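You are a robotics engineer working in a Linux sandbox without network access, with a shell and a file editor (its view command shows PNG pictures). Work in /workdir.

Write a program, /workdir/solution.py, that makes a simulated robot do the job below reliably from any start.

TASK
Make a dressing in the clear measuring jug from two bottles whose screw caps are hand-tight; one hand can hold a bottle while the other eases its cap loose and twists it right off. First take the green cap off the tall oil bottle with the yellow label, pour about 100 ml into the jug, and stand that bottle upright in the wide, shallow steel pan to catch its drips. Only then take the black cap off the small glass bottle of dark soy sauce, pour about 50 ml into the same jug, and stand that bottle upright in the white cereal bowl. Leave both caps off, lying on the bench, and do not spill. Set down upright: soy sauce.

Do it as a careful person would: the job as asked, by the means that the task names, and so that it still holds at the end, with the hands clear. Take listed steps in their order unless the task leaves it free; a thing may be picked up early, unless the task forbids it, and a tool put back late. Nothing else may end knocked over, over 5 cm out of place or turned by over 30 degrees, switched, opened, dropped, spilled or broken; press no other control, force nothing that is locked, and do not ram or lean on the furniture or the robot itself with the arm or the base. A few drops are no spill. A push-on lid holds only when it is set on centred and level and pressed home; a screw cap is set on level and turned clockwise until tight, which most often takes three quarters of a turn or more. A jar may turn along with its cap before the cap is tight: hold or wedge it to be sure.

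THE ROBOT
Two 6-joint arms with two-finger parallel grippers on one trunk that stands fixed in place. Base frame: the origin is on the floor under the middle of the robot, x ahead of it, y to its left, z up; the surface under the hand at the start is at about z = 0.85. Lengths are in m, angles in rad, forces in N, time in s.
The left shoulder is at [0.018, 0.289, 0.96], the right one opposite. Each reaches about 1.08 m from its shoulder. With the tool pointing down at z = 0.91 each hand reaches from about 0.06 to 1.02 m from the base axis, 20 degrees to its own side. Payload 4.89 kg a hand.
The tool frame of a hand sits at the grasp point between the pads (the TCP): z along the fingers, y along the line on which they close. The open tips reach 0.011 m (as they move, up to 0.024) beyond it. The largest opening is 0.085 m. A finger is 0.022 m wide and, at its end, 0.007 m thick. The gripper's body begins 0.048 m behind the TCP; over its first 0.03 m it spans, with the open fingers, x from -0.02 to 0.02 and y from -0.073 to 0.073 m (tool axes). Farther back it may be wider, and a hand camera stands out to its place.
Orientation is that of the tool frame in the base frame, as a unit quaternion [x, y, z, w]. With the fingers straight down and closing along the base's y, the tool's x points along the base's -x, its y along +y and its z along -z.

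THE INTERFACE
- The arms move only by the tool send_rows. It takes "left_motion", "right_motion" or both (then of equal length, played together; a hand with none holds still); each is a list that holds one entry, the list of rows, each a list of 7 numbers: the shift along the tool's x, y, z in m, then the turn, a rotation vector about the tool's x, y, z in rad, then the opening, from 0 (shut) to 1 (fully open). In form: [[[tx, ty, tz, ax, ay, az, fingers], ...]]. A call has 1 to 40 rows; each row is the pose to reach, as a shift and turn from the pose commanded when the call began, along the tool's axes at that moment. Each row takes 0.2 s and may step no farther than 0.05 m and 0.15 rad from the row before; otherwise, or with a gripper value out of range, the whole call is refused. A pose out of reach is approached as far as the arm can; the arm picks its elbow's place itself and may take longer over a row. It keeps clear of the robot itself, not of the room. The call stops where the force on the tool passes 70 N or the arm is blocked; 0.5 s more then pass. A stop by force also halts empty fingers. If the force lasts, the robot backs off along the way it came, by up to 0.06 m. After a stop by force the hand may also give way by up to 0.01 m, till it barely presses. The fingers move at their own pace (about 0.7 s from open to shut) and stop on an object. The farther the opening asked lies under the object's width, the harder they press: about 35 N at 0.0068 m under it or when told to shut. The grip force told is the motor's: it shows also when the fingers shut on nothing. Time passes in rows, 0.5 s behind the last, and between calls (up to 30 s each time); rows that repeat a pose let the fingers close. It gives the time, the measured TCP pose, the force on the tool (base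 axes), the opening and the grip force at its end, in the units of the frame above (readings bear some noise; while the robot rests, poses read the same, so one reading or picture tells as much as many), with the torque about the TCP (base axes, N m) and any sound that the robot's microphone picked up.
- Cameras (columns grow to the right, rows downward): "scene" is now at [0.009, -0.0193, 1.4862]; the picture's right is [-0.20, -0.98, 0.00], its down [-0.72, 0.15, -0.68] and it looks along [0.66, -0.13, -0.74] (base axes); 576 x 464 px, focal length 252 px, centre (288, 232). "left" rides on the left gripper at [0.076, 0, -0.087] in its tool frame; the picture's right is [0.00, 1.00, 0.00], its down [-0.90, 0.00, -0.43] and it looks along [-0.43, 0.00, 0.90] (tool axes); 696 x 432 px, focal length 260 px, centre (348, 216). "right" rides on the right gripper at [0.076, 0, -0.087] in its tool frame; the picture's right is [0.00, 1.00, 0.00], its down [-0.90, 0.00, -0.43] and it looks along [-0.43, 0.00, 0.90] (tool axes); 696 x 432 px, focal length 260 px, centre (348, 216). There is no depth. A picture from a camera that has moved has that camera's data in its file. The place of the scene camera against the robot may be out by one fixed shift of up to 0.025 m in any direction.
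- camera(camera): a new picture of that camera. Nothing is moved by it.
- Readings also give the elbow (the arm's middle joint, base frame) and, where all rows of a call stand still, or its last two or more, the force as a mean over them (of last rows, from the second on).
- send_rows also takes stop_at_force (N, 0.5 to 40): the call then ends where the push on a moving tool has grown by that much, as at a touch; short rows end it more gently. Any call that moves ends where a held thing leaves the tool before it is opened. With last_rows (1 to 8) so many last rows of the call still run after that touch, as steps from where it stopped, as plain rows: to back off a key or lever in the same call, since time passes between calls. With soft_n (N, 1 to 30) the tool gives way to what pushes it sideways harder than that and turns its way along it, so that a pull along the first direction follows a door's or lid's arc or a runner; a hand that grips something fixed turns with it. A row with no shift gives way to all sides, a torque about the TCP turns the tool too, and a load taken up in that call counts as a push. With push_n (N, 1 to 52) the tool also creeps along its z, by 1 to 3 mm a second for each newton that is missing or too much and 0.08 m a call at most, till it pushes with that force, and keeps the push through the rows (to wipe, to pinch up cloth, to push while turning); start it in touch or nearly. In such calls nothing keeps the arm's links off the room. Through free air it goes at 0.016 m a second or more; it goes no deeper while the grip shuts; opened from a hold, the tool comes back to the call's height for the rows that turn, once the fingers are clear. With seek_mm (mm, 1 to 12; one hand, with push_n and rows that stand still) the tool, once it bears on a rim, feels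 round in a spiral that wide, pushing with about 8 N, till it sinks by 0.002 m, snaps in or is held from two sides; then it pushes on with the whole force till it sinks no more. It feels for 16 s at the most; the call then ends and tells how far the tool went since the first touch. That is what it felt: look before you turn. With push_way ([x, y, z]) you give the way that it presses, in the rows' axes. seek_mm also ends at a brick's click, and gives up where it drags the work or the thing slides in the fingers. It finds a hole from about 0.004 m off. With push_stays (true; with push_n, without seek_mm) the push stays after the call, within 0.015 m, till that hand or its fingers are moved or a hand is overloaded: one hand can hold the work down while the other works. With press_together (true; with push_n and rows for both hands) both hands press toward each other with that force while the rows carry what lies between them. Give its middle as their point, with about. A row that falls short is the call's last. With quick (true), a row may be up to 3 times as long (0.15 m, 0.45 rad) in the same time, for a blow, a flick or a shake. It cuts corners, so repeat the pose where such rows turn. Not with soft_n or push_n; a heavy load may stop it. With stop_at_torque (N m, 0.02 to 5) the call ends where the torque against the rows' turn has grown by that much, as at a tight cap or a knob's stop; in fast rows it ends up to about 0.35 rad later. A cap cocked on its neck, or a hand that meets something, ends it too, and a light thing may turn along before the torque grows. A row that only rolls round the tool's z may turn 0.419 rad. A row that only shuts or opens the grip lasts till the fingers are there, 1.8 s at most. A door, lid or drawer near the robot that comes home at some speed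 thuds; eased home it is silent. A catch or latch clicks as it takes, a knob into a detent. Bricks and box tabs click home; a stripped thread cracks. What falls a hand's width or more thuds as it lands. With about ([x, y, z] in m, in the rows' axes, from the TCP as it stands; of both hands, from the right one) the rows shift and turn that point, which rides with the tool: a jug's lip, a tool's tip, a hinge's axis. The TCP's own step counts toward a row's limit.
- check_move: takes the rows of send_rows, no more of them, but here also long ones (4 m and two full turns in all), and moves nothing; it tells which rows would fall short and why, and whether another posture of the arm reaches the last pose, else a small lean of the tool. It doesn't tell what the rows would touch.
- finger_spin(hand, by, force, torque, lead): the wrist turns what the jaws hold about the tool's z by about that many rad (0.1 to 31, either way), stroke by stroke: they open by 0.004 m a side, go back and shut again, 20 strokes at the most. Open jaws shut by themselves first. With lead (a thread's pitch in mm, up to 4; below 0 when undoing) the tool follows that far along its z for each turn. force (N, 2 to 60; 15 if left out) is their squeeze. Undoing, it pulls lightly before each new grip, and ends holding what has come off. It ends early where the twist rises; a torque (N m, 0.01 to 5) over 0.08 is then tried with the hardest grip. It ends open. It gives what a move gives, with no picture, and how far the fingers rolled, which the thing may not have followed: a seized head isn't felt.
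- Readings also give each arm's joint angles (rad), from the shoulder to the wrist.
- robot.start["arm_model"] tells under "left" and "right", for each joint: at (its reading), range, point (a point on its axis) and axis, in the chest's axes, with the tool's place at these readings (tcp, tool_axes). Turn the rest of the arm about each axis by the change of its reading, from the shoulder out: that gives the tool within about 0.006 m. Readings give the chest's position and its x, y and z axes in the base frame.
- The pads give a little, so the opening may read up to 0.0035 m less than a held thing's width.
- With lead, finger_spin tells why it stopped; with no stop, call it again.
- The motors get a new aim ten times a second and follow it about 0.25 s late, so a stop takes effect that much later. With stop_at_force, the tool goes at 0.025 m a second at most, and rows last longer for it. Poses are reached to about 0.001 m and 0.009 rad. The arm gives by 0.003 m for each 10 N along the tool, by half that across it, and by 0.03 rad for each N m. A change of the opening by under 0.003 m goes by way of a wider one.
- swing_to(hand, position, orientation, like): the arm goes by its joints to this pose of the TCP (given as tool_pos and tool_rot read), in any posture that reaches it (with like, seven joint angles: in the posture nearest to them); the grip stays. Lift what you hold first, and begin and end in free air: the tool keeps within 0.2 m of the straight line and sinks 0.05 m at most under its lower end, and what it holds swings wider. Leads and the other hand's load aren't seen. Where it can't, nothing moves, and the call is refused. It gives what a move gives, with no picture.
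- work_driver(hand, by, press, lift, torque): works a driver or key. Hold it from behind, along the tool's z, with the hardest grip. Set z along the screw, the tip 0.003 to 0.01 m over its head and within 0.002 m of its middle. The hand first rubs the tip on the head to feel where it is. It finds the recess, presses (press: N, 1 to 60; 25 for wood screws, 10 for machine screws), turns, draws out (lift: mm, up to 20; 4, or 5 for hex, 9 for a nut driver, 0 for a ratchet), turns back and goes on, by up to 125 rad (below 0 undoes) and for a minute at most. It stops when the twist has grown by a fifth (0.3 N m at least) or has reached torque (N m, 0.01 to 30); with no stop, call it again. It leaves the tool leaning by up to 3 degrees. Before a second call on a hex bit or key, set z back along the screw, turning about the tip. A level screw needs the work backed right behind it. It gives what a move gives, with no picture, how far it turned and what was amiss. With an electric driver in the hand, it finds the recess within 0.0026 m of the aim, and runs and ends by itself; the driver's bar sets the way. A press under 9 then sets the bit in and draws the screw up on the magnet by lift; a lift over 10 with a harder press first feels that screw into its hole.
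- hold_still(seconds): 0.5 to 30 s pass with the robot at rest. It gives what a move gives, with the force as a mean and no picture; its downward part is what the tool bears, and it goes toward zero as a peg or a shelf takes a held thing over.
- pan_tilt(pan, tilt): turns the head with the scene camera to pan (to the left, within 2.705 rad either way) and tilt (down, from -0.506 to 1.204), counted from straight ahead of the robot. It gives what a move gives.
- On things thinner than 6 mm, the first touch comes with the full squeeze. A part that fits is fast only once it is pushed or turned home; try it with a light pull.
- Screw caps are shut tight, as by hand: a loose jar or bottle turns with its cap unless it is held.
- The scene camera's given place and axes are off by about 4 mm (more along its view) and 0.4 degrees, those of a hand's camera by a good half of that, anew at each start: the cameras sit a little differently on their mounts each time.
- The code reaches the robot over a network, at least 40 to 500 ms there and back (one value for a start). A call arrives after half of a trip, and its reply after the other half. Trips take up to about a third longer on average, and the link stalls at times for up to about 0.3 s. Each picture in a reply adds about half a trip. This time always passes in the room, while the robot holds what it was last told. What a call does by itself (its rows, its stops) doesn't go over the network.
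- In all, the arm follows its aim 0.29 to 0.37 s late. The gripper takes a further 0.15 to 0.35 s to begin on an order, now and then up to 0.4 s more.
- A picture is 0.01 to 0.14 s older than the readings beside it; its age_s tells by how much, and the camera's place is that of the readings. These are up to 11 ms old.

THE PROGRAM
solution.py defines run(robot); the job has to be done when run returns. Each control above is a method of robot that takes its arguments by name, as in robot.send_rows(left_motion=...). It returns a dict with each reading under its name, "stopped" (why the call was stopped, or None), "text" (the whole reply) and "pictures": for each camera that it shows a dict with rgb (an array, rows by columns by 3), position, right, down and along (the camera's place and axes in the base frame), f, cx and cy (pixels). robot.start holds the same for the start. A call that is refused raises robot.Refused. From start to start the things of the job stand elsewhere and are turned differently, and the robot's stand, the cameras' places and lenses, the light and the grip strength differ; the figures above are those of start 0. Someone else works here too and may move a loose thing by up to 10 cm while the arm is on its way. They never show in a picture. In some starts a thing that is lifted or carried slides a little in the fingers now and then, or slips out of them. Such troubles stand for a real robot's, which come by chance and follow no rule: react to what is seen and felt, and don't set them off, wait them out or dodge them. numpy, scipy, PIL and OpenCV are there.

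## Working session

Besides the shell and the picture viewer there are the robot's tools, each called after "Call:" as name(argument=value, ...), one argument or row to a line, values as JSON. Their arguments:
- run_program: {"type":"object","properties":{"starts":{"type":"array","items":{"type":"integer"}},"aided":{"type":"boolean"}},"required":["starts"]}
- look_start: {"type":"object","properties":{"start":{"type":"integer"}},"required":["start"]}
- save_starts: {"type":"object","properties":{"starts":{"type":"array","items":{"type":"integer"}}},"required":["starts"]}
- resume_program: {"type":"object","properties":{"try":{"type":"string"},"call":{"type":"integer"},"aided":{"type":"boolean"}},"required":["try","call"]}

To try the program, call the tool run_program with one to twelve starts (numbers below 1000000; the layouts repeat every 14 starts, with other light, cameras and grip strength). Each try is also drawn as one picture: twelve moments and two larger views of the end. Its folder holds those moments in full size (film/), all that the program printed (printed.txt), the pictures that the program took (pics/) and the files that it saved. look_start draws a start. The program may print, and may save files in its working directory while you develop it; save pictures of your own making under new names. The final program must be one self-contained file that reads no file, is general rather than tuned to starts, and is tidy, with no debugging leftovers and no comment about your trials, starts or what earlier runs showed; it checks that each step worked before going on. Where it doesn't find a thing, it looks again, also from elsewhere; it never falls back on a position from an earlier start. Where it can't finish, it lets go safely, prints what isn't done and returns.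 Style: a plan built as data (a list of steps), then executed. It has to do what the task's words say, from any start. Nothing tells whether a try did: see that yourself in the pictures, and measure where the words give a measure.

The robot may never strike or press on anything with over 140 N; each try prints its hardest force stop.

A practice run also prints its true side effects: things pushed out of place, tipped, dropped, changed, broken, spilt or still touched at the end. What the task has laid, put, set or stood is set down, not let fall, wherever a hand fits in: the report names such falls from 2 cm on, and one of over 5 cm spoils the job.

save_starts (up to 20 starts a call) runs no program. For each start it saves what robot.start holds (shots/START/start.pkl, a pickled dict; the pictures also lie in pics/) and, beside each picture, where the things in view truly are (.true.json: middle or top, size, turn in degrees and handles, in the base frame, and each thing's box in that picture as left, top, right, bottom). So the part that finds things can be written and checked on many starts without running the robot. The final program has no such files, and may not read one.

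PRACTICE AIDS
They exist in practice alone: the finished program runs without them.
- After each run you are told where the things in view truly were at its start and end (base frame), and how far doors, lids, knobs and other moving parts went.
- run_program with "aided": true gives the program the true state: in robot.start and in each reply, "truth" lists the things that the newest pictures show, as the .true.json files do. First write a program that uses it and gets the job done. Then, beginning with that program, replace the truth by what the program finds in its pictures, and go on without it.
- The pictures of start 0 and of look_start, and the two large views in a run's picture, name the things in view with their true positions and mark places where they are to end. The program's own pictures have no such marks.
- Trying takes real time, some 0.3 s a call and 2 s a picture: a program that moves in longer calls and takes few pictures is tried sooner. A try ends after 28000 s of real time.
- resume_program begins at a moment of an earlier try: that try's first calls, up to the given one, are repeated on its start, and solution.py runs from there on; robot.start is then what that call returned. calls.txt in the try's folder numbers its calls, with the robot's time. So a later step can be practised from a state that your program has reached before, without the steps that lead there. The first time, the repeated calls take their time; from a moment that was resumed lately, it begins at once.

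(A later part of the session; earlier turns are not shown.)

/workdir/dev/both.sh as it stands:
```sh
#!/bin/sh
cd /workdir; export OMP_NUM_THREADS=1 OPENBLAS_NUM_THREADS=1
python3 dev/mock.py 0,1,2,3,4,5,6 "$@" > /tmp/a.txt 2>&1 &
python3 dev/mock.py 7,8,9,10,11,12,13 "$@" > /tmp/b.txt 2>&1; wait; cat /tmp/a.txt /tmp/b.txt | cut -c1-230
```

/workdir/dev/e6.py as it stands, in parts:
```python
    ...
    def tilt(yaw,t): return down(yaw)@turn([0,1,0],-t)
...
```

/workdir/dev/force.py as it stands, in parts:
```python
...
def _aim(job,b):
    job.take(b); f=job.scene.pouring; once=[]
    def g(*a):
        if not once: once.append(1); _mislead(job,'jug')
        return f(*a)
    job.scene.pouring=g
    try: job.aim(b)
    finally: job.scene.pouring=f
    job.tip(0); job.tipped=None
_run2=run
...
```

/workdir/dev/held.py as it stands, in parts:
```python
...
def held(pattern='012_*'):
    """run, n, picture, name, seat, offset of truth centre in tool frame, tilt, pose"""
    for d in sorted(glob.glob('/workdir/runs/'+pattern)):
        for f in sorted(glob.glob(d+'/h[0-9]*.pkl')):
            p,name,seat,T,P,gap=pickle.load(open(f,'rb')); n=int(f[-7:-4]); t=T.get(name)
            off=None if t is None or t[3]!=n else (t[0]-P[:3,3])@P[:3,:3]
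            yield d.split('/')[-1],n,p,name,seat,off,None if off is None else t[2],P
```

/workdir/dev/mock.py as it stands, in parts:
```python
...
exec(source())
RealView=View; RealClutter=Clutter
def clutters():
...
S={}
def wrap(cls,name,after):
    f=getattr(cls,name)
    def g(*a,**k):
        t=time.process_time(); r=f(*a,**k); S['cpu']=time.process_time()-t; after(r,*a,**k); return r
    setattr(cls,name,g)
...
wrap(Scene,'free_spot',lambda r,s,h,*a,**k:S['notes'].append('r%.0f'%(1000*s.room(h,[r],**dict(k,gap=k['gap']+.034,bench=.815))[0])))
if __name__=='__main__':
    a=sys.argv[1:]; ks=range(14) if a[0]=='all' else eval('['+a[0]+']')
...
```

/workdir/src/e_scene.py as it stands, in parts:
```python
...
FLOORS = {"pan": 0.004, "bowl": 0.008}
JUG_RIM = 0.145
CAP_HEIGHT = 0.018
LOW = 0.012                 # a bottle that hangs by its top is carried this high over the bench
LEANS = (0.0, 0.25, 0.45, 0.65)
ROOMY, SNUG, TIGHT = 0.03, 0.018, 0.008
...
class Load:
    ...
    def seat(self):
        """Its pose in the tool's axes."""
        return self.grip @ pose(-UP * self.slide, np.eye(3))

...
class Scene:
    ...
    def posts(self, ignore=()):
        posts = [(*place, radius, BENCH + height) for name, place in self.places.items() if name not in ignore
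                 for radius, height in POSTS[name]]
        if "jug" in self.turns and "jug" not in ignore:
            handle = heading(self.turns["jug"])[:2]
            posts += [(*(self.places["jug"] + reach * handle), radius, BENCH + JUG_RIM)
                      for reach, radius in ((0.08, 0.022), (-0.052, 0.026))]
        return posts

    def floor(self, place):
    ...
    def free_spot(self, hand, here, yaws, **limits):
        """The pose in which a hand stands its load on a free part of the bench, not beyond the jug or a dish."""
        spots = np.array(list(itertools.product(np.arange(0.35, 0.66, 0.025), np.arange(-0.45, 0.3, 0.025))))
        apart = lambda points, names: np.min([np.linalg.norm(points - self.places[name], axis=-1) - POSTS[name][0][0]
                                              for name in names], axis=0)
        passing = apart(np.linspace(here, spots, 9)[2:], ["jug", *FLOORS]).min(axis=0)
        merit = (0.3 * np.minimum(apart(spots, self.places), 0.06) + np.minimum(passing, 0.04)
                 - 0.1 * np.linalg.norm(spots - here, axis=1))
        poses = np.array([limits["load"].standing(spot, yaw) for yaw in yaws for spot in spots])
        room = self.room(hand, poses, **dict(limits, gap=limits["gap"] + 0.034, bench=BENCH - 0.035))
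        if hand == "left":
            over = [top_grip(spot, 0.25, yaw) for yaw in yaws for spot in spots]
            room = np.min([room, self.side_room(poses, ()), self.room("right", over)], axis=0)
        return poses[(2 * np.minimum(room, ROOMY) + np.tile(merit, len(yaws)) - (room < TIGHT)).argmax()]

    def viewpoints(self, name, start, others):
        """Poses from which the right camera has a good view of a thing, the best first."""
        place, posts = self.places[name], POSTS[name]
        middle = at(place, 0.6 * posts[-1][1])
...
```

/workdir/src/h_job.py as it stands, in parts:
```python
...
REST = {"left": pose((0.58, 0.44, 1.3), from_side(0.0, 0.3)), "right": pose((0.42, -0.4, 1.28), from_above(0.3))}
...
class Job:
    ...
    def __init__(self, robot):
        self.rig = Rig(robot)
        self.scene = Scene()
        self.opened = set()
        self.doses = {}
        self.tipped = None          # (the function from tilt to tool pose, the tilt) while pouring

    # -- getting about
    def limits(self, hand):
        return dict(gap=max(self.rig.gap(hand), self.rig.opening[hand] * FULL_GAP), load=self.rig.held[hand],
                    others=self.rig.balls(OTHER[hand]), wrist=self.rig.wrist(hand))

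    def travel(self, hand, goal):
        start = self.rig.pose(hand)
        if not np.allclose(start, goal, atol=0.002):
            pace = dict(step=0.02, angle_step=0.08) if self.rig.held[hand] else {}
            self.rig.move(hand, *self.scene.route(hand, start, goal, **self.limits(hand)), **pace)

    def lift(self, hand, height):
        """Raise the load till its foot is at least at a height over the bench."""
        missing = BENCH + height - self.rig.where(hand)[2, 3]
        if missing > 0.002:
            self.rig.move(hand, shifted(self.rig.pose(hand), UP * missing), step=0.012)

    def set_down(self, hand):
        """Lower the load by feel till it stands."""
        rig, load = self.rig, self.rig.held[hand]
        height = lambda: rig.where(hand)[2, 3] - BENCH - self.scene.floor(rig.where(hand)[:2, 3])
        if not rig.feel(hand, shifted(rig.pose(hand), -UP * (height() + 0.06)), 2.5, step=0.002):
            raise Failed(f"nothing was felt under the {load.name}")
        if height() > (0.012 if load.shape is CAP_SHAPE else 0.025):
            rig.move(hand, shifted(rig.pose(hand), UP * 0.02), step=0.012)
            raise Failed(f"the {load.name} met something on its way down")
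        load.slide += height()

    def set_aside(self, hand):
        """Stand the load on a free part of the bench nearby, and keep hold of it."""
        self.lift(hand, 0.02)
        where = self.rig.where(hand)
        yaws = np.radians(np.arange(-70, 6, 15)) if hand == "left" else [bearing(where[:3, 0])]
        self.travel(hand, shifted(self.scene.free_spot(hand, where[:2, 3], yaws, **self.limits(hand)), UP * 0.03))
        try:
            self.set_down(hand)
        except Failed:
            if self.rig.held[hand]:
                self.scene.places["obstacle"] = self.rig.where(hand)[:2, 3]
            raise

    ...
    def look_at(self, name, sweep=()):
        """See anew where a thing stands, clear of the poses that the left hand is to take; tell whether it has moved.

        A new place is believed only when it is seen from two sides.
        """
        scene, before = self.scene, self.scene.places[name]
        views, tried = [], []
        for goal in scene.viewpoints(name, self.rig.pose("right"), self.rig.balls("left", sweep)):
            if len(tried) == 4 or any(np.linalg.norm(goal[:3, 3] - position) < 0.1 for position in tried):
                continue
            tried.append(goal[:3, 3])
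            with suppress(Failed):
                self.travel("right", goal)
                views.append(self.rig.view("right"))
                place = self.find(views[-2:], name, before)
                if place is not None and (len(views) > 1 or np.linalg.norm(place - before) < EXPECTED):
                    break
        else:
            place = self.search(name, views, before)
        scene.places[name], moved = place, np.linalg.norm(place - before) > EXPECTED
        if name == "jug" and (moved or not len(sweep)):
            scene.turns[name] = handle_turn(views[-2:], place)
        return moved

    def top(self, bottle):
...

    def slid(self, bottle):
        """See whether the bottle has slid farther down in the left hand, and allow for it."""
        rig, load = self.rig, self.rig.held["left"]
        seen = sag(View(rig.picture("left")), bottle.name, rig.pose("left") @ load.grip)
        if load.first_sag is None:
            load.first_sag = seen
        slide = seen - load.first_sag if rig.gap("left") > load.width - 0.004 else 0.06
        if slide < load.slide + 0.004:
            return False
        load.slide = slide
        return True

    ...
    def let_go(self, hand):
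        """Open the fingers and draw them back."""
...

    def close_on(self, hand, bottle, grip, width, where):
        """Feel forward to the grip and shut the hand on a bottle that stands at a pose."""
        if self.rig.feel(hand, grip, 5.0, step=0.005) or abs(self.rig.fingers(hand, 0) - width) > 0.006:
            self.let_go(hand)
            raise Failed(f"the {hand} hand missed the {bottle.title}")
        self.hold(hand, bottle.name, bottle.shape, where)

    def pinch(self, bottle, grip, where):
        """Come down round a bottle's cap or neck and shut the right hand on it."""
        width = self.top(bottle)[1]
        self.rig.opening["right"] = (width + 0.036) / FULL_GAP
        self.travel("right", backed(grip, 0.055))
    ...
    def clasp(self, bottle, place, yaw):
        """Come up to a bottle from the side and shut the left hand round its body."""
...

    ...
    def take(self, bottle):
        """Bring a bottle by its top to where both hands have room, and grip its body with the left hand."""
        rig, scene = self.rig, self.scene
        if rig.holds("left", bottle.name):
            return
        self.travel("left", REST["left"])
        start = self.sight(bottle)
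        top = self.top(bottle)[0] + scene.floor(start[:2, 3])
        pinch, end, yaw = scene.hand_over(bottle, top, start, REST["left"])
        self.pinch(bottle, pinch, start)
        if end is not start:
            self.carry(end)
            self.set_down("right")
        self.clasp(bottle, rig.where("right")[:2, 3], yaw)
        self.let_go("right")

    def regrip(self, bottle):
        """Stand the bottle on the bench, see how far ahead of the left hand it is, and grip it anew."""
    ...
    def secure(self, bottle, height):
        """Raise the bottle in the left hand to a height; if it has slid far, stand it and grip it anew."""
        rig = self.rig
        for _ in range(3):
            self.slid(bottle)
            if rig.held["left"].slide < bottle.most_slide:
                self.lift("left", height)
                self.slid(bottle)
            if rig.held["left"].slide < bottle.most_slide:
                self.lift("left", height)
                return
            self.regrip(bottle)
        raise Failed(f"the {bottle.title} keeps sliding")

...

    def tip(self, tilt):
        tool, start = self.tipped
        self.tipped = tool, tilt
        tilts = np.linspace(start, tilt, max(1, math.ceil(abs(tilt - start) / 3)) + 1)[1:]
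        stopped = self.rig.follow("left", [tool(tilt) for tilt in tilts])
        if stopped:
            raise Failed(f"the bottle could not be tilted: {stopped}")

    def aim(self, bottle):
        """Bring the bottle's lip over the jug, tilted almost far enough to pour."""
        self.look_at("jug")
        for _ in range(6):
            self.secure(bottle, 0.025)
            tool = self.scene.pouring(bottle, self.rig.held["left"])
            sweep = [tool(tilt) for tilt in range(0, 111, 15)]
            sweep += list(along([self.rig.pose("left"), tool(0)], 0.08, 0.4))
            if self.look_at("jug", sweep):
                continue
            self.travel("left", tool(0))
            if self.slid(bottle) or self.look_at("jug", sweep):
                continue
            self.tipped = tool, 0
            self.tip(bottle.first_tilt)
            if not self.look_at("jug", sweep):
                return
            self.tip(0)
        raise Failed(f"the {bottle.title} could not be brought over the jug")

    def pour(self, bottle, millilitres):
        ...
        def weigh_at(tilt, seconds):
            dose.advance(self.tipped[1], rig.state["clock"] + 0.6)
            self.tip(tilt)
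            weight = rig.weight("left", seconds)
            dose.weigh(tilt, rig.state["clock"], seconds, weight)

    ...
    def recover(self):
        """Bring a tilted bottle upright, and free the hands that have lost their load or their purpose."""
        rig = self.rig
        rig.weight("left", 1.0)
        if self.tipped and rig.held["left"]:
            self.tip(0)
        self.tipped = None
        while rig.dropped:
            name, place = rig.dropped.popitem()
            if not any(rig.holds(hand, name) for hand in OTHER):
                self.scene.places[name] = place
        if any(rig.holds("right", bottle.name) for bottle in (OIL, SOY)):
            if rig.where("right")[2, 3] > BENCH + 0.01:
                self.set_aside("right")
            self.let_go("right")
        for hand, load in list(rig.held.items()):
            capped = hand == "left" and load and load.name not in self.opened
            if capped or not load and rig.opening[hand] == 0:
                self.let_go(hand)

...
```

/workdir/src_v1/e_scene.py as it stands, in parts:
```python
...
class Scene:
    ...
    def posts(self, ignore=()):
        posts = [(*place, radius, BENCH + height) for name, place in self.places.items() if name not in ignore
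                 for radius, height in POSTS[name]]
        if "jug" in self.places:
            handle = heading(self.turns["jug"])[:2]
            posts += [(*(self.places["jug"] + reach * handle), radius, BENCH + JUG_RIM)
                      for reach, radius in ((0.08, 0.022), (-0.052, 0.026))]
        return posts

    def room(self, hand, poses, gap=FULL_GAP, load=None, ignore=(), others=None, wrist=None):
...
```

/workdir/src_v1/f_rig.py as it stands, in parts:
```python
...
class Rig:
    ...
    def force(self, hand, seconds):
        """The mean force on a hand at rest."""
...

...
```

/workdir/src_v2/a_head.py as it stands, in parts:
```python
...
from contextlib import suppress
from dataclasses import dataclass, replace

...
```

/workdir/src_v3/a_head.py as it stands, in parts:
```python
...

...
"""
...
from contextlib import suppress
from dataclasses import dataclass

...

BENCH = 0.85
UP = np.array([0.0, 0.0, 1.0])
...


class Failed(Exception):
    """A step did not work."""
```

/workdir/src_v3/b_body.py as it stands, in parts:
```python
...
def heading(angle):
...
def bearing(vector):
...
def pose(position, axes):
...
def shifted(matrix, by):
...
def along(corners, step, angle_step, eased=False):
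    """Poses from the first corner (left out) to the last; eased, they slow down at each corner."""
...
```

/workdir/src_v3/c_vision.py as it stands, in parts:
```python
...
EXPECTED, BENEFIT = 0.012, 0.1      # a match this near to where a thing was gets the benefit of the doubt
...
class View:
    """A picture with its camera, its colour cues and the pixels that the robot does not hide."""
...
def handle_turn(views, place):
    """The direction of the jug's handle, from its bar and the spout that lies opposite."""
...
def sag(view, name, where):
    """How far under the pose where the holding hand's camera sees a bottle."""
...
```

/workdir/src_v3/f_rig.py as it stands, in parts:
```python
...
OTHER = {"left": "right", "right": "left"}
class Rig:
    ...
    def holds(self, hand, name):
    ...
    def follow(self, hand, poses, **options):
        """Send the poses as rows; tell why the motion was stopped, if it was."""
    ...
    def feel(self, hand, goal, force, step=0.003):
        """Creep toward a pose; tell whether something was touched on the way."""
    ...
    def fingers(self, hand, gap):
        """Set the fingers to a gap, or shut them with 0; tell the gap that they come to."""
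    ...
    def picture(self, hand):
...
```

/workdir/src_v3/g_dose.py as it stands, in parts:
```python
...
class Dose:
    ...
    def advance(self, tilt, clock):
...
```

```bash
cd /workdir/runs && for s in 47 50; do echo "=== $s"; grep  "fingers\|PRINT\|text\|STEP" 014_start$s/log.txt | cut -c1-150 | sed -n 8,48p; done; for s in 42 43 45 46 48 49 52 53 54; do echo "== $s"; grep -h "variant\|PRINT\|text" 014_start$s/log.txt | cut -c1-150; done; grep -n "refused\|REFUSED" -B12 014_start53/log.txt | cut -c1-200 | head -40
```

```text
=== 47
 143.7 #46 STEP lay the green cap on the bench
 171.0 #51    fingers right 0.07 0.0707 0.0 [0.3, 0.3, 0.2]
 184.3 #55 STEP drop oil
 198.9 #60    fingers left 0.085 0.0852 0.0 [0.1, -0.4, 0.6]
 201.5 #61 STEP mislead oil
 201.5 #61 STEP mislead pan
 201.5 #61 STEP stand the oil bottle in the pan
 261.5 #82    fingers right 0 0.0305 42.7 [-0.3, -0.9, -0.5]
 275.4 #87    fingers left 0 0.0711 40.1 [-1.0, 1.4, 0.8]
 277.7 #88    fingers left 0.085 0.0853 0.0 [0.2, -0.3, -0.9]
 280.4 #89 PRINT stand the oil bottle in the pan: the left hand missed the oil bottle
 284.1 #91    fingers right 0.063 0.0637 0.1 [-0.3, 0.9, -0.4]
 286.4 #92 STEP stand the oil bottle in the pan
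 333.0 #109    fingers right 0 0.0292 42.4 [1.1, -1.0, 1.3]
 346.1 #114    text: heard: crack
 346.1 #114    fingers left 0 0.0699 39.6 [0.3, 1.9, -0.8]
 347.7 #115    fingers left 0.085 0.0853 0.2 [-0.6, -0.2, 0.7]
 350.4 #116 PRINT stand the oil bottle in the pan: the left hand missed the oil bottle
 354.1 #118    fingers right 0.062 0.0625 0.0 [0.7, 0.0, -0.6]
 356.4 #119 STEP stand the oil bottle in the pan
 408.2 #137    fingers right 0 0.0281 42.9 [1.4, 1.2, -1.4]
 421.6 #142    fingers left 0 0.0696 41.0 [-1.5, 3.0, -0.8]
 423.2 #143    fingers left 0.085 0.0851 0.0 [0.4, -0.3, -0.2]
 425.9 #144 PRINT stand the oil bottle in the pan: the left hand missed the oil bottle
 430.5 #146    fingers right 0.062 0.0626 0.1 [-0.2, -0.2, -0.2]
 433.0 #147 STEP stand the oil bottle in the pan
 479.2 #164    fingers right 0 0.0283 42.5 [0.6, 0.1, -0.1]
 492.5 #169    fingers left 0 0.0751 42.5 [3.5, -0.6, 0.2]
 495.6 #171    fingers right 0.062 0.0628 0.0 [-0.8, -0.6, 0.2]
 522.4 #179 PRINT stand the oil bottle in the pan: nothing was felt under the oil
 542.2 #184    text: the left forearm leant on something, up to 56 N
 543.8 #185    text: the left forearm leant on something, up to 162 N
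 545.5 #186    text: the left forearm leant on something, up to 57 N
 545.5 #186    fingers left 0.085 0.0853 0.0 [0.1, 0.2, 0.4]
 548.1 #187    text: the left forearm leant on something, up to 39 N
 548.1 #187    text: heard: thud
 553.5 #188 PRINT not done: stand the oil bottle in the pan; mislead soy; take the black cap off the soy sauce bottle; lay the black cap on the bench;
=== 50
 134.3 #47 STEP lay the green cap on the bench
 148.3 #50    fingers right 0.07 0.0696 0.1 [-0.1, -0.7, 0.2]
 159.8 #54 STEP drop oil
 172.8 #59    fingers left 0.085 0.0853 0.1 [-0.6, -0.1, -0.2]
 175.2 #60 STEP mislead oil
 175.2 #60 STEP mislead pan
 175.2 #60 STEP stand the oil bottle in the pan
 231.7 #81    fingers right 0 0.0306 38.6 [-0.1, 0.0, 0.2]
 250.5 #90    text: heard: crack, crack
 250.5 #90    fingers left 0 0.0713 36.1 [0.6, 0.8, 1.3]
 251.8 #91    fingers left 0.085 0.0851 0.0 [-0.1, -0.2, 0.0]
 254.2 #92 PRINT stand the oil bottle in the pan: the left hand missed the oil bottle
 257.5 #94    fingers right 0.062 0.0627 0.0 [-0.3, 0.4, 0.0]
 259.7 #95 STEP stand the oil bottle in the pan
 300.4 #112    fingers right 0 0.0289 38.4 [0.5, -0.1, 0.1]
 312.6 #117    fingers left 0 0.0697 37.3 [-3.3, 1.4, 0.6]
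 314.4 #118    fingers left 0.085 0.0854 0.1 [-0.5, 0.6, -0.3]
 316.8 #119 PRINT stand the oil bottle in the pan: the left hand missed the oil bottle
 320.1 #121    fingers right 0.063 0.063 0.0 [0.0, -1.0, -0.3]
 322.2 #122 STEP stand the oil bottle in the pan
 365.4 #141    fingers right 0 0.029 39.1 [0.9, -0.7, 1.0]
 378.2 #146    fingers left 0 0.0701 38.0 [-2.7, -4.2, 0.0]
 380.0 #147    fingers left 0.085 0.0849 0.0 [-0.3, 0.4, -1.0]
 382.4 #148 PRINT stand the oil bottle in the pan: the left hand missed the oil bottle
 385.6 #150    fingers right 0.063 0.0634 0.0 [0.0, 0.2, 0.0]
 387.8 #151 STEP stand the oil bottle in the pan
 430.7 #170    fingers right 0 0.0289 39.0 [-0.3, -0.4, 0.5]
 442.7 #175    fingers left 0 0.0707 37.5 [-3.1, -1.9, -0.3]
 444.3 #176    fingers left 0.085 0.085 0.0 [0.3, 0.3, -0.7]
 446.7 #177 PRINT stand the oil bottle in the pan: the left hand missed the oil bottle
 449.9 #179    fingers right 0.063 0.0626 0.0 [1.0, -0.2, 1.3]
 461.3 #182 PRINT not done: stand the oil bottle in the pan; mislead soy; take the black cap off the soy sauce bottle; lay the black cap on the bench;
== 42
   0.0 #0 variant 0
 529.7 #209 PRINT the dressing is made
== 43
   0.0 #0 variant 1
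 549.7 #215 PRINT the dressing is made
== 45
   0.0 #0 variant 0
 552.5 #215 PRINT the dressing is made
== 46
   0.0 #0 variant 0
 532.8 #208 PRINT the dressing is made
== 48
   0.0 #0 variant 1
 565.5 #231 PRINT the dressing is made
== 49
   0.0 #0 variant 0
 541.3 #212 PRINT the dressing is made
== 52
   0.0 #0 variant 1
 571.9 #214 PRINT the dressing is made
== 53
   0.0 #0 variant 1
 137.5 #46 PRINT lay the green cap on the bench: the oil cap has slipped out of the right hand
 224.0 #89 PRINT aim oil: send_rows was refused: row 1 steps farther than a row can; nothing moved
 591.0 #234 PRINT the dressing is made
== 54
   0.0 #0 variant 0
 518.9 #206 PRINT the dressing is made
85- 203.3 #78    locate jug 2 [ 0.477 -0.282] 0.40 err [1.5 0.3] 0.5s
86- 203.3 #78    handle 54 err 135
87- 203.3 #79    sag -2
88- 203.3 #80    sag -1
89- 203.3 #80    route right [ 0.42  -0.38   1.086] 1 top 1.09 room 0.044 0.0s
90- 210.3 #82    locate jug 1 [ 0.472 -0.284] 0.57 err [-3.5 -1.7] 0.5s
91- 210.3 #82    route left [ 0.477 -0.081  1.01 ] 1 top 1.01 room 0.057 0.0s
92- 215.1 #84    sag -3
93- 215.1 #84    route right [ 0.415 -0.382  1.086] 1 top 1.09 room 0.081 0.0s
94- 217.6 #86    locate jug 1 [ 0.471 -0.284] 0.59 err [-4.5 -1.7] 0.4s
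95- 222.0 #87    route right [ 0.414 -0.382  1.086] 1 top 1.09 room 0.071 0.0s
96- 224.0 #89    locate jug 1 [ 0.471 -0.284] 0.59 err [-4.5 -1.7] 0.3s
97: 224.0 #89    REFUSED send_rows row 1 steps farther than a row can; nothing moved
98: 224.0 #89 PRINT aim oil: send_rows was refused: row 1 steps farther than a row can; nothing moved
99- 224.0 #89   > recover
100: 226.8 #90    REFUSED send_rows row 1 steps farther than a row can; nothing moved
101- 226.8 #90   > recover
102: 228.7 #91    REFUSED send_rows row 1 steps farther than a row can; nothing moved
```

```bash
cd /workdir/runs && for s in 42 45 46 49 54 47 50; do echo "== $s"; grep -h "variant" 014_start$s/log.txt; awk '/STEP stand the oil/{f=1} /STEP mislead soy/{f=0} f' 014_start$s/log.txt | grep "fingers\|flats\|spot\|inhand\|down\|stand_from" | head -12 | cut -c1-150; done; sed -n 1,200p 014_start50/printed.txt | tail -12; ls 014_start50 | grep -v "^v"
```

```text
== 42
   0.0 #0 variant 0
 212.0 #78    flats 48 err -1
 212.0 #78    spot [ 0.574 -0.076  0.85 ] -42 lean 0 0.7s
 222.7 #82    fingers right 0 0.03 39.0 [-0.3, -1.3, 0.2]
 222.7 #83    inhand right oil [ -1.  -0. 141.] tilt 0 model 0 gap 0.03 z 1.127
 235.3 #87    fingers left 0 0.0773 37.4 [4.1, 1.3, 0.9]
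 235.3 #88    inhand left oil [19. -0. -1.] tilt 0 model 0 gap 0.0773 z 0.968
 235.3 #88    inhand right oil [ -1.   0. 141.] tilt 0 model 0 gap 0.0296 z 1.128
 237.9 #89    fingers right 0.064 0.0635 0.1 [-0.1, 0.0, -0.7]
 267.2 #101    down oil [0.779 0.046 0.854] slide -0
 271.7 #104    fingers left 0.085 0.0852 0.2 [0.0, 0.7, 0.7]
== 45
   0.0 #0 variant 0
 211.8 #76    flats 19 err -3
 211.8 #76    spot [ 0.51  -0.04   0.862] -60 lean 0 1.2s
 223.0 #80    fingers right 0 0.0304 43.8 [0.7, -0.8, 3.0]
 223.0 #81    inhand right oil [  2.  -2. 141.] tilt 1 model 0 gap 0.0304 z 1.128
 229.1 #85    down oil [ 0.509 -0.04   0.85 ] slide -0
 240.1 #89    fingers left 0 0.0743 38.1 [-0.5, 3.5, 1.2]
 240.1 #90    inhand left oil [19. -0.  3.] tilt 1 model 0 gap 0.0743 z 0.968
 240.1 #90    inhand right oil [  2.  -1. 142.] tilt 1 model 0 gap 0.0277 z 1.129
 242.9 #91    fingers right 0.062 0.0626 0.1 [1.0, 0.6, -0.5]
 272.9 #103    down oil [0.726 0.074 0.854] slide 0
 277.3 #106    fingers left 0.085 0.0852 0.0 [0.3, -0.4, -0.1]
== 46
   0.0 #0 variant 0
 195.1 #72    flats 7 err 0
 195.1 #72    spot [0.622 0.103 0.85 ] 7 lean 0 1.4s
 206.2 #76    fingers right 0 0.0307 39.8 [1.2, -0.8, 0.8]
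 206.2 #77    inhand right oil [ -3.  -2. 141.] tilt 1 model 0 gap 0.0307 z 1.128
 217.5 #81    fingers left 0 0.0733 37.1 [-2.5, -2.7, 1.0]
 217.5 #82    inhand left oil [18. -1.  5.] tilt 1 model 0 gap 0.0733 z 0.970
 217.5 #82    inhand right oil [ -4.   0. 142.] tilt 1 model 0 gap 0.0285 z 1.129
 218.9 #83    fingers right 0.062 0.0629 0.0 [0.3, -0.1, 0.8]
 249.6 #95    down oil [0.88  0.235 0.854] slide 0
 253.8 #98    fingers left 0.085 0.0852 0.0 [0.5, -0.2, 0.5]
== 49
   0.0 #0 variant 0
 212.8 #75    flats 36 err -1
 212.8 #75    spot [0.6   0.05  0.862] -50 lean 0 1.1s
 224.1 #79    fingers right 0 0.0294 40.0 [-0.2, 1.0, 1.2]
 224.1 #80    inhand right oil [ -2.  -0. 142.] tilt 0 model 0 gap 0.0294 z 1.128
 229.7 #84    down oil [0.599 0.052 0.85 ] slide 0
 240.4 #88    fingers left 0 0.0767 39.5 [-0.7, 1.6, -0.8]
 240.4 #89    inhand left oil [20. -0.  2.] tilt 1 model 0 gap 0.0767 z 0.968
 240.4 #89    inhand right oil [ -1.  -0. 142.] tilt 1 model 0 gap 0.0294 z 1.129
 242.8 #90    fingers right 0.063 0.0637 0.1 [-0.1, 0.7, 0.8]
 273.2 #102    down oil [0.794 0.124 0.854] slide 0
 277.0 #105    fingers left 0.085 0.085 0.0 [0.1, -0.1, -0.1]
== 54
   0.0 #0 variant 0
 204.4 #76    flats 39 err 2
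 204.4 #76    spot [0.6   0.024 0.85 ] -51 lean 0 0.7s
 214.9 #80    fingers right 0 0.0296 36.9 [1.4, -1.4, -0.2]
 214.9 #81    inhand right oil [ -1.  -0. 141.] tilt 0 model 0 gap 0.0296 z 1.128
 225.3 #85    fingers left 0 0.0788 37.1 [-1.1, 3.4, -0.7]
 225.3 #86    inhand left oil [20. -1. -0.] tilt 0 model 0 gap 0.0788 z 0.967
 225.3 #86    inhand right oil [ -1.  -0. 141.] tilt 0 model 0 gap 0.0308 z 1.129
 227.5 #87    fingers right 0.065 0.0644 0.1 [-0.5, 0.4, -0.1]
 258.1 #98    down oil [0.93  0.192 0.854] slide 0
 262.1 #101    fingers left 0.085 0.0853 0.0 [-0.1, -0.1, 0.2]
== 47
   0.0 #0 variant 0
 247.9 #78    flats 81 err 0
 247.9 #78    spot [0.574 0.024 0.85 ] -9 lean 0 1.2s
 261.5 #82    fingers right 0 0.0305 42.7 [-0.3, -0.9, -0.5]
 261.5 #83    inhand right oil [ -2.  -0. 141.] tilt 0 model 0 gap 0.0305 z 1.128
 275.4 #87    fingers left 0 0.0711 40.1 [-1.0, 1.4, 0.8]
 277.7 #88    fingers left 0.085 0.0853 0.0 [0.2, -0.3, -0.9]
 284.1 #91    fingers right 0.063 0.0637 0.1 [-0.3, 0.9, -0.4]
 319.9 #105    flats 85 err 2
 319.9 #105    spot [0.573 0.027 0.85 ] -5 lean 0 0.8s
 333.0 #109    fingers right 0 0.0292 42.4 [1.1, -1.0, 1.3]
 333.0 #110    inhand right oil [ -3.  -1. 140.] tilt 1 model 0 gap 0.0292 z 1.127
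 346.1 #114    fingers left 0 0.0699 39.6 [0.3, 1.9, -0.8]
== 50
   0.0 #0 variant 0
 219.7 #77    flats 0 err 0
 219.7 #77    spot [0.63  0.05  0.862] 10 lean 0 1.4s
 231.7 #81    fingers right 0 0.0306 38.6 [-0.1, 0.0, 0.2]
 231.7 #82    inhand right oil [  1.   1. 140.] tilt 0 model 0 gap 0.0306 z 1.127
 238.0 #86    down oil [0.629 0.05  0.85 ] slide -0
 250.5 #90    fingers left 0 0.0713 36.1 [0.6, 0.8, 1.3]
 251.8 #91    fingers left 0.085 0.0851 0.0 [-0.1, -0.2, 0.0]
 257.5 #94    fingers right 0.062 0.0627 0.0 [-0.3, 0.4, 0.0]
 288.9 #108    flats 7 err -2
 288.9 #108    spot [0.632 0.051 0.85 ] 7 lean 0 1.1s
 300.4 #112    fingers right 0 0.0289 38.4 [0.5, -0.1, 0.1]
 300.4 #113    inhand right oil [ -1.  -0. 140.] tilt 0 model 0 gap 0.0289 z 1.127
stand the oil bottle in the pan: the left hand missed the oil bottle
stand the oil bottle in the pan: the left hand missed the oil bottle
stand the oil bottle in the pan: the left hand missed the oil bottle
stand the oil bottle in the pan: the left hand missed the oil bottle
not done: stand the oil bottle in the pan; mislead soy; take the black cap off the soy sauce bottle; lay the black cap on the bench; regrip soy; aim soy; mislead bowl; stand the soy sauce bottle in the bowl; take the hands away
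calls.txt
dbg.pkl
film
film.png
log.txt
pics
printed.txt
solution.py
```

```bash
cd /workdir && cp -r src src_v4 && python3 - <<'E'
import re
def sub(f,a,b,n=1):
    s=open(f).read(); assert s.count(a)>=1,(f,a); 
    if n: assert s.count(a)==n,(f,a,s.count(a))
    open(f,'w').write(s.replace(a,b))
J='src/h_job.py'; E='src/e_scene.py'
sub('src/a_head.py','from dataclasses import dataclass','from dataclasses import dataclass, replace')
# A
sub(J,'''        """Feel forward to the grip and shut the hand on a bottle that stands at a pose."""
        if self.rig.feel(hand, grip, 5.0, step=0.005) or abs(self.rig.fingers(hand, 0) - width) > 0.006:
''','''        """Feel forward to the grip and shut the hand on a bottle that stands at a pose.

        The other hand first lets go of an open bottle, which two grips at once could crush.
        """
        rig = self.rig
        touched = rig.feel(hand, grip, 5.0, step=0.005)
        if not touched and bottle.name in self.opened and rig.holds(OTHER[hand], bottle.name):
            self.let_go(OTHER[hand])
        if touched or abs(rig.fingers(hand, 0) - width) > 0.006:
''')
sub(J,'''        self.clasp(bottle, rig.where("right")[:2, 3], yaw)
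        self.let_go("right")
''','''        self.clasp(bottle, rig.where("right")[:2, 3], yaw)
        if rig.held["right"]:
            self.let_go("right")
''')
sub(J,'''        self.pinch(bottle, pinch, start)
        self.let_go("left")
        self.travel("left", REST["left"])
''','''        self.pinch(bottle, pinch, start)
        self.travel("left", REST["left"])
''')
# B, C
sub(J,'''-UP * (height() + 0.06)), 2.5, step=0.002):
            raise Failed(f"nothing was felt under the {load.name}")
''','''-UP * (height() + load.slide + 0.04)), 2.5, step=0.002):
            raise Failed(f"nothing was felt under the {load.name}")
        if hand == "left" and height() > 0.01:
            self.slid()
''')
sub(J,'''        self.lift(hand, 0.02)
        where = self.rig.where(hand)
        yaws = np.radians(np.arange(-70, 6, 15)) if hand == "left" else [bearing(where[:3, 0])]
        self.travel(hand, shifted(self.scene.free_spot(hand, where[:2, 3], yaws, **self.limits(hand)), UP * 0.03))
''','''        if hand == "left":
            self.slid()
        self.lift(hand, 0.02)
        load, where = self.rig.held[hand], self.rig.where(hand)
        yaws = np.radians(np.arange(-70, 6, 15)) if hand == "left" else [bearing(where[:3, 0])]
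        lowest = self.scene.free_spot(hand, where[:2, 3], yaws, **dict(self.limits(hand), load=replace(load, slide=0)))
        self.travel(hand, shifted(lowest, UP * (load.slide + 0.03)))
''')
sub(J,'def slid(self, bottle):','def slid(self):')
sub(J,'self.slid(bottle)','self.slid()',0)
sub(J,'sag(View(rig.picture("left")), bottle.name,','sag(View(rig.picture("left")), load.name,')
# D
sub(J,'''        self.tipped = None          # (the function from tilt to tool pose, the tilt) while pouring
''','''        self.aimed = None       # while pouring: the function from the bottle's tilt to the tool pose
''')
sub(J,'''    def tip(self, tilt):
        tool, start = self.tipped
        self.tipped = tool, tilt
        tilts = np.linspace(start, tilt, max(1, math.ceil(abs(tilt - start) / 3)) + 1)[1:]
        stopped = self.rig.follow("left", [tool(tilt) for tilt in tilts])
        if stopped:
            raise Failed(f"the bottle could not be tilted: {stopped}")
''','''    def tilt(self):
        """How far the bottle in the left hand is tilted, in degrees."""
        return math.degrees(math.acos(min(1.0, self.rig.where("left")[2, 2])))

    def tip(self, tilt):
        """Bring the bottle that is aimed at the jug to a tilt."""
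        tilts = np.linspace(self.tilt(), tilt, max(1, math.ceil(abs(tilt - self.tilt()) / 3)) + 1)[1:]
        stopped = self.rig.follow("left", along([self.rig.pose("left"), *map(self.aimed, tilts)], 0.025, 0.07))
        if stopped:
            raise Failed(f"the bottle could not be tilted: {stopped}")

    def right_up(self):
        self.tip(0)
        self.aimed = None
''')
sub(J,'''            self.tipped = tool, 0
''','''            self.aimed = tool
''')
sub(J,'''                return
            self.tip(0)
        raise''','''                return
            self.right_up()
        raise''')
sub(J,'dose.advance(self.tipped[1], ','dose.advance(self.tilt(), ')
sub(J,'''        self.tip(0)
        self.tipped = None
        if dose''','''        self.right_up()
        if dose''')
sub(J,'''        if self.tipped and rig.held["left"]:
            self.tip(0)
        self.tipped = None
''','''        if self.aimed and rig.held["left"]:
            self.right_up()
        self.aimed = None
''')
sub(J,'right_up','straighten',0)
# E, F
sub(J,'''        scene.places[name], moved = place, np.linalg.norm(place - before) > EXPECTED
        if name == "jug" and (moved or not len(sweep)):
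            scene.turns[name] = handle_turn(views[-2:], place)
        return moved
''','''        moved = np.linalg.norm(place - before) > EXPECTED
        scene.places[name] = place if moved else (before + place) / 2
        if moved:
            scene.turns.pop(name, None)
        return moved
''')
sub(E,'''        if "jug" in self.turns and "jug" not in ignore:
            handle = heading(self.turns["jug"])[:2]
            posts += [(*(self.places["jug"] + reach * handle), radius, BENCH + JUG_RIM)
                      for reach, radius in ((0.08, 0.022), (-0.052, 0.026))]
        return posts
''','''        if "jug" in self.places:
            handle = heading(self.turns.get("jug", 0.0))[:2]
            posts += [(*(self.places["jug"] + reach * handle), radius, BENCH + JUG_RIM)
                      for reach, radius in (HANDLE_AND_SPOUT if "jug" in self.turns else HANDLE_ANYWHERE)]
        return posts
''')
sub(E,'''JUG_RIM = 0.145
''','''JUG_RIM = 0.145
HANDLE_AND_SPOUT = ((0.08, 0.022), (-0.052, 0.026))     # posts (reach from the jug's middle, radius)
HANDLE_ANYWHERE = ((0.0, 0.1),)
''')
sub('dev/force.py','job.tip(0); job.tipped=None','job.straighten()')
E
grep -n 'ignore\|posts(' src/*.py | head -30; grep -h "TRUTH MOVED" runs/*/log.txt | cut -c1-170 | head -30; cat dev/data.py dev/tfind.py
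```

```text
src/b_body.py:109:    with np.errstate(invalid="ignore", divide="ignore"):
src/e_scene.py:121:    def posts(self, ignore=()):
src/e_scene.py:122:        posts = [(*place, radius, BENCH + height) for name, place in self.places.items() if name not in ignore
src/e_scene.py:135:    def room(self, hand, poses, gap=FULL_GAP, load=None, ignore=(), others=None, wrist=None, bench=BENCH):
src/e_scene.py:141:        rooms.append(post_gap(balls, self.posts(ignore)))
src/e_scene.py:190:    def side_room(self, grips, ignore, further=()):
src/e_scene.py:198:                room[fit] = np.minimum(room[fit], self.room("left", poses[fit], ignore=ignore))
src/e_scene.py:205:                                 ignore=[bottle.name], others=others) for back in (0.0, 0.06)], axis=0)
src/e_scene.py:219:                       self.room("right", [backed(top, 0.06) for top in tops], ignore=[bottle.name]),
src/e_scene.py:220:                       post_gap(shapes, self.posts([bottle.name])), self.clutter.gap(shapes)], axis=0)
src/e_scene.py:237:                self.route("left", left, backed(grip, 0.085), ignore=[bottle.name],
src/e_scene.py:299:        merits += 3 * np.minimum(np.minimum(post_gap(rays, self.posts([name])), self.clutter.gap(rays)), 0.02)
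 208.4 #91    TRUTH MOVED bowl [ 0.684 -0.057  0.86 ] -87.0 seen 89 -> [ 0.675 -0.06   0.858] -105.0 None
 401.3 #151    TRUTH MOVED bowl [ 0.675 -0.06   0.858] -105.0 seen 148 -> [ 0.669 -0.087  0.86 ] -88.0 None
import pickle,glob,numpy as np,json,os
def truth_of(things):
    T={}
    for t in things or []:
        n=t['name']; c=np.array(t.get('centre',t.get('top',[0,0,0])))
        if n=='sunflower oil bottle': T['oil']=c[:2]; T['oil_yaw']=t['yaw']
        if n=='soy sauce bottle': T['soy']=c[:2]
        if n=='measuring jug':
            a=np.radians(t['yaw']); T['jug']=c[:2]-0.0125*np.array([np.cos(a),np.sin(a)]); T['jug_yaw']=t['yaw']
        if n=='shallow pan': T['pan']=c[:2]
        if n=='bowl': T['bowl']=c[:2]
        if n=='used noodle cup': T['cup']=c[:2]
    return T
def surveys(pattern='*'):
    """name, start, [(picture, hidden)], truth"""
    for d in sorted(glob.glob('/workdir/runs/'+pattern)):
        name=d.split('/')[-1]; s=int(name.split('start')[1])
        if os.path.exists(d+'/survey2.pkl'):
            S=pickle.load(open(d+'/survey2.pkl','rb')); T={}
            for x in S: T.update(truth_of(x[2]))
            yield name,s,[(x[1],x[3]) for x in S],T
        elif len(glob.glob(d+'/v0*.pkl'))>=6 and os.path.exists(d+'/log.txt') and 'STEP find' in open(d+'/log.txt').read(200):
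            S=[pickle.load(open(f,'rb')) for f in sorted(glob.glob(d+'/v[0-9]*.pkl'))[:6]]; t=S[-1][2]
            if not t: 
                T=layout(s%14)
            else: T={k:t[k][0][:2] for k in('oil','soy','jug','pan','bowl')}; T['oil_yaw']=t['oil'][1]; T['jug_yaw']=t['jug'][1]
            yield name,s,[x[:2] for x in S],T
def layout(k):
    return pickle.load(open('/workdir/dev/layouts.pkl','rb'))[k]
def source(upto='z'):
    return ''.join(open(f).read() for f in sorted(glob.glob('/workdir/src/[a-z]_*.py')) if f.split('/')[-1][0]<=upto)
import sys,time; sys.path.insert(0,'/workdir/dev')
from samples import *; exec(data.source())
cv2.setNumThreads(1); rng=np.random.default_rng(0)
RAD={'oil':.056,'soy':.034,'jug':.072,'pan':.104,'bowl':.087}
pats=tuple(sys.argv[1].split(','))
for name in sys.argv[2:]:
    R=[]
    S=list(samples(name,pats,far=.8 if name in('pan','open oil') else .62))
    S=[s for s in S if s[1]>19]; S=S[::max(1,len(S)//60)]
    for d,n,p,hid,c,foot,T in S:
        v=View(p,hid); r=max(.02,RAD.get(name.replace('open ',''),.02)-.01); a=np.linspace(0,6.28,16)
        pts=np.concatenate([np.c_[c[0]+r*np.cos(a),c[1]+r*np.sin(a),np.full(16,.85+h)] for h in(0,HT[name])]); uv=v.project(pts).astype('f')
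        vis_=cv2.remap(v.clear,uv[None,:,0],uv[None,:,1],cv2.INTER_NEAREST).mean()
        if vis_<.6: continue
        av=[(T[k][0][:2],q) for k,q in RAD.items() if k in T and k!=name.replace('open ','') and not foot and np.linalg.norm(T[k][0][:2]-c)>q]
        pl,sc=locate([v],name,c,.14,BENCH+foot,av); near=c+rng.uniform(.025,.1)*heading(rng.uniform(0,7))[:2]
        p2,s2=locate([v],name,near,.14,BENCH+foot,av)
        R.append((f'{d}#{n}',np.linalg.norm(pl-c),sc,np.linalg.norm(p2-c),s2,np.linalg.norm(p2-near),vis_))
    A=np.array([r[1:] for r in R]); ok=(A[:,0]<.012)&(A[:,1]+.1>SURE[name]); bad=(A[:,4]<.012)&(A[:,3]+.1>SURE[name])
    print(name,len(R),'same ok %.2f'%ok.mean(),'scores',np.percentile(A[A[:,0]<.012,1],[0,10,50]).round(2),'err',(np.percentile(A[ok,0],[50,90,100])*1000).round(1),'moved right %.2f'%((A[:,2]<.012)&(A[:,3]>SURE[name])).mean(),'stale',bad.sum(),[(r[0],round(r[1],3),round(r[2],2),round(float(r[6]),2)) for r,o in zip(R,ok) if not o][:6],flush=True)
```

```bash
cd /workdir && python3 - <<'E'
f='src/e_scene.py'; s=open(f).read()
s=s.replace('''        if "jug" in self.places:
            handle''','''        if "jug" in self.places and "jug" not in ignore:
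            handle''')
open(f,'w').write(s)
f='dev/mock.py'; s=open(f).read()
s=s.replace("RealView=View;","if os.environ.get('WIDE'): HANDLE_AND_SPOUT=HANDLE_ANYWHERE\nRealView=View;")
s=s.replace("if __name__=='__main__':","""def _pour(r,s,b,l):
    lip=lambda t:(r(t)@l.seat@[0,0,b.mouth,1])[2]-BENCH-JUG_RIM
    S['notes'].append('lift%.0f/%.0f'%(1000*lip(b.first_tilt),1000*lip(b.first_tilt+12)))
wrap(Scene,'pouring',_pour)
if __name__=='__main__':""")
open(f,'w').write(s)
E
time sh dev/both.sh "[0]" 0; WIDE=1 sh dev/both.sh "[0]" 0
```

```text
0 0 OK 1004s cpu 7 ml 103 45  room 0.031 oil>57,-7/-20(L0)1s r31 oilcap@35,-15 lift88/65 p21/30 p21/30 soy>55,14/-10(L0)1s r32 soycap@63,3 lift79/41 b-72/25 b-72/25
1 0 OK 969s cpu 8 ml 101 52  room 0.035 oil>66,-1/10(L0)1s r33 oilcap@37,-20 lift88/65 p-6/53 p-6/53 soy>51,17/0(L0)1s r35 soycap@63,8 lift73/41 b-63/45 b-63/45
2 0 OK 932s cpu 8 ml 99 48  room 0.030 oil>60,2/0(L0)1s r34 oilcap@48,-15 lift88/65 p-12/54 p-12/54 soy>51,17/0(L0)1s r35 soycap@63,8 lift73/41 b-45/76 b-45/76
3 0 OK 943s cpu 8 ml 105 53  room 0.032 oil>54,2/-50(L0)1s r31 oilcap@50,-12 lift88/65 p-15/49 p-15/49 soy>42,-1/-30(L0)1s r31 soycap@35,-15 lift73/41 b-45/42 b-45/42
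4 0 OK 950s cpu 8 ml 102 48  room 0.041 oil>62,9/-3(L0)1s r35 oilcap@65,-7 lift88/65 p12/50 p12/50 soy>51,23/10(L14)1s r32 soycap@60,13 lift73/41 b-63/20 b-63/20
5 0 OK 948s cpu 7 ml 90 49  room 0.031 oil>57,2/-10(L0)1s r31 oilcap@55,-30 lift88/65 p15/50 p15/50 soy>51,23/10(L0)1s r35 soycap@55,8 lift73/41 b-57/22 b-57/22
6 0 OK 868s cpu 7 ml 102 47  room 0.033 oil>54,5/-20(L0)1s r30 oilcap@38,-7 lift88/65 p3/57 p3/57 soy>51,23/10(L14)1s r32 soycap@60,13 lift79/41 b-54/50 b-54/50
7 0 OK 986s cpu 8 ml 102 50  room 0.035 oil>60,5/-50(L0)1s r29 oilcap@45,-5 lift88/65 p6/52 p6/52 soy>51,14/0(L0)1s r39 soycap@60,3 lift73/41 b-66/11 r33 soy@60,-5
8 0 OK 939s cpu 7 ml 100 48  room 0.031 oil>63,5/10(L14)1s r29 oilcap@40,-15 lift88/65 p45/40 p45/40 soy>51,23/10(L0)1s r32 soycap@60,13 lift73/43 b-60/45 b-60/45
9 0 OK 961s cpu 8 ml 99 53  room 0.032 oil>60,5/10(L0)1s r33 oilcap@60,-15 lift88/65 p9/52 p9/52 soy>51,23/10(L0)1s r32 soycap@60,13 lift87/63 b-48/49 b-48/49
10 0 OK 1029s cpu 8 ml 104 53  room 0.030 oil>60,5/0(L0)1s r27 oilcap@35,-10 lift88/65 p9/51 p9/51 soy>51,23/10(L0)1s r32 soycap@60,13 lift73/43 b-66/16 r52 soy@50,0
11 0 OK 938s cpu 8 ml 99 49  room 0.034 oil>51,-1/-20(L0)1s r36 oilcap@35,-15 lift88/65 p15/52 p15/52 soy>48,23/10(L0)1s r37 soycap@57,13 lift79/41 b-45/55 b-45/55
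12 0 OK 972s cpu 7 ml 98 51  room 0.033 oil>60,2/-50(L0)1s r30 oilcap@40,-2 lift88/65 p-3/57 p-3/57 soy>51,17/0(L0)1s r35 soycap@63,8 lift79/41 b-84/23 b-84/23
13 0 OK 1000s cpu 7 ml 99 51  room 0.030 oil>48,5/-20(L0)1s r39 oilcap@63,-7 lift88/65 p-27/47 p-27/47 soy>51,23/10(L0)1s r32 soycap@60,13 lift79/41 b-81/19 b-81/19
0 0 OK 1017s cpu 7 ml 103 45  room 0.030 oil>57,-7/-40(L0)1s r39 oilcap@35,-10 lift112/85 p18/25 p18/25 soy>55,14/0(L0)1s r31 soycap@63,3 lift117/93 b-81/-6 r40 soy@55,-7
1 0 OK 961s cpu 7 ml 101 52  room 0.035 oil>66,-1/10(L0)1s r31 oilcap@35,-20 lift112/85 p-6/53 p-6/53 soy>51,17/0(L0)1s r35 soycap@63,8 lift117/93 b-84/25 b-84/25
2 0 OK 930s cpu 8 ml 99 48  room 0.030 oil>60,2/0(L0)1s r34 oilcap@48,-15 lift112/85 p-12/54 p-12/54 soy>51,17/0(L0)1s r35 soycap@63,8 lift117/93 b-45/76 b-45/76
3 0 OK 932s cpu 7 ml 105 53  room 0.032 oil>54,2/-50(L0)1s r31 oilcap@43,-10 lift112/85 p-15/49 p-15/49 soy>48,5/-20(L0)1s r31 soycap@55,-7 lift117/93 b-51/24 b-51/24
4 0 OK 966s cpu 8 ml 102 48  room 0.031 oil>62,9/-3(L0)1s r35 oilcap@65,-7 lift112/85 p12/50 p12/50 soy>51,23/10(L14)1s r32 soycap@60,13 lift117/93 b-81/-1 r33 soy@55,-10
5 0 OK 964s cpu 7 ml 90 49  room 0.035 oil>57,5/0(L0)1s r30 oilcap@55,-35 lift112/85 p15/50 p15/50 soy>51,23/10(L0)1s r35 soycap@55,8 lift117/93 b-54/-1 r32 soy@55,0
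6 0 OK 868s cpu 7 ml 102 47  room 0.031 oil>51,8/-10(L0)1s r31 oilcap@35,-5 lift112/85 p3/57 p3/57 soy>51,23/10(L14)1s r32 soycap@60,13 lift117/93 b-75/31 b-75/31
7 0 OK 983s cpu 7 ml 102 50  room 0.032 oil>60,5/-50(L0)1s r32 oilcap@40,0 lift112/85 p6/52 p6/52 soy>51,14/0(L0)1s r39 soycap@60,3 lift117/93 b-57/-5 r34 soy@63,-5
8 0 OK 942s cpu 7 ml 100 48  room 0.031 oil>63,8/10(L14)1s r39 oilcap@35,-12 lift112/85 p45/40 p45/40 soy>51,23/10(L0)1s r32 soycap@60,13 lift117/93 b-75/31 b-75/31
9 0 OK 954s cpu 7 ml 99 53  room 0.032 oil>60,5/10(L0)1s r33 oilcap@60,-15 lift112/85 p9/52 p9/52 soy>51,23/10(L0)1s r32 soycap@60,13 lift117/93 b-54/43 b-54/43
10 0 OK 1022s cpu 8 ml 104 53  room 0.031 oil>57,5/0(L0)1s r38 oilcap@55,-35 lift112/85 p9/51 p9/51 soy>51,23/10(L0)1s r32 soycap@60,13 lift117/93 b-66/13 r33 soy@55,0
11 0 OK 928s cpu 6 ml 99 49  room 0.034 oil>51,-1/-20(L0)1s r36 oilcap@35,-15 lift112/85 p15/52 p15/52 soy>48,23/10(L0)1s r37 soycap@57,13 lift117/93 b-75/43 b-75/43
12 0 OK 987s cpu 7 ml 98 51  room 0.033 oil>60,5/-50(L0)1s r36 oilcap@35,3 lift112/85 p-3/57 p-3/57 soy>51,17/0(L0)1s r35 soycap@63,8 lift117/93 b-96/-2 r37 soy@55,5
13 0 OK 1011s cpu 8 ml 99 51  room 0.033 oil>48,5/-20(L0)1s r39 oilcap@65,-5 lift112/85 p-27/47 p-27/47 soy>51,23/10(L0)1s r32 soycap@60,13 lift117/93 b-90/9 r35 soy@55,3
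real	0m54.916s
user	1m33.045s
sys	0m14.719s
```

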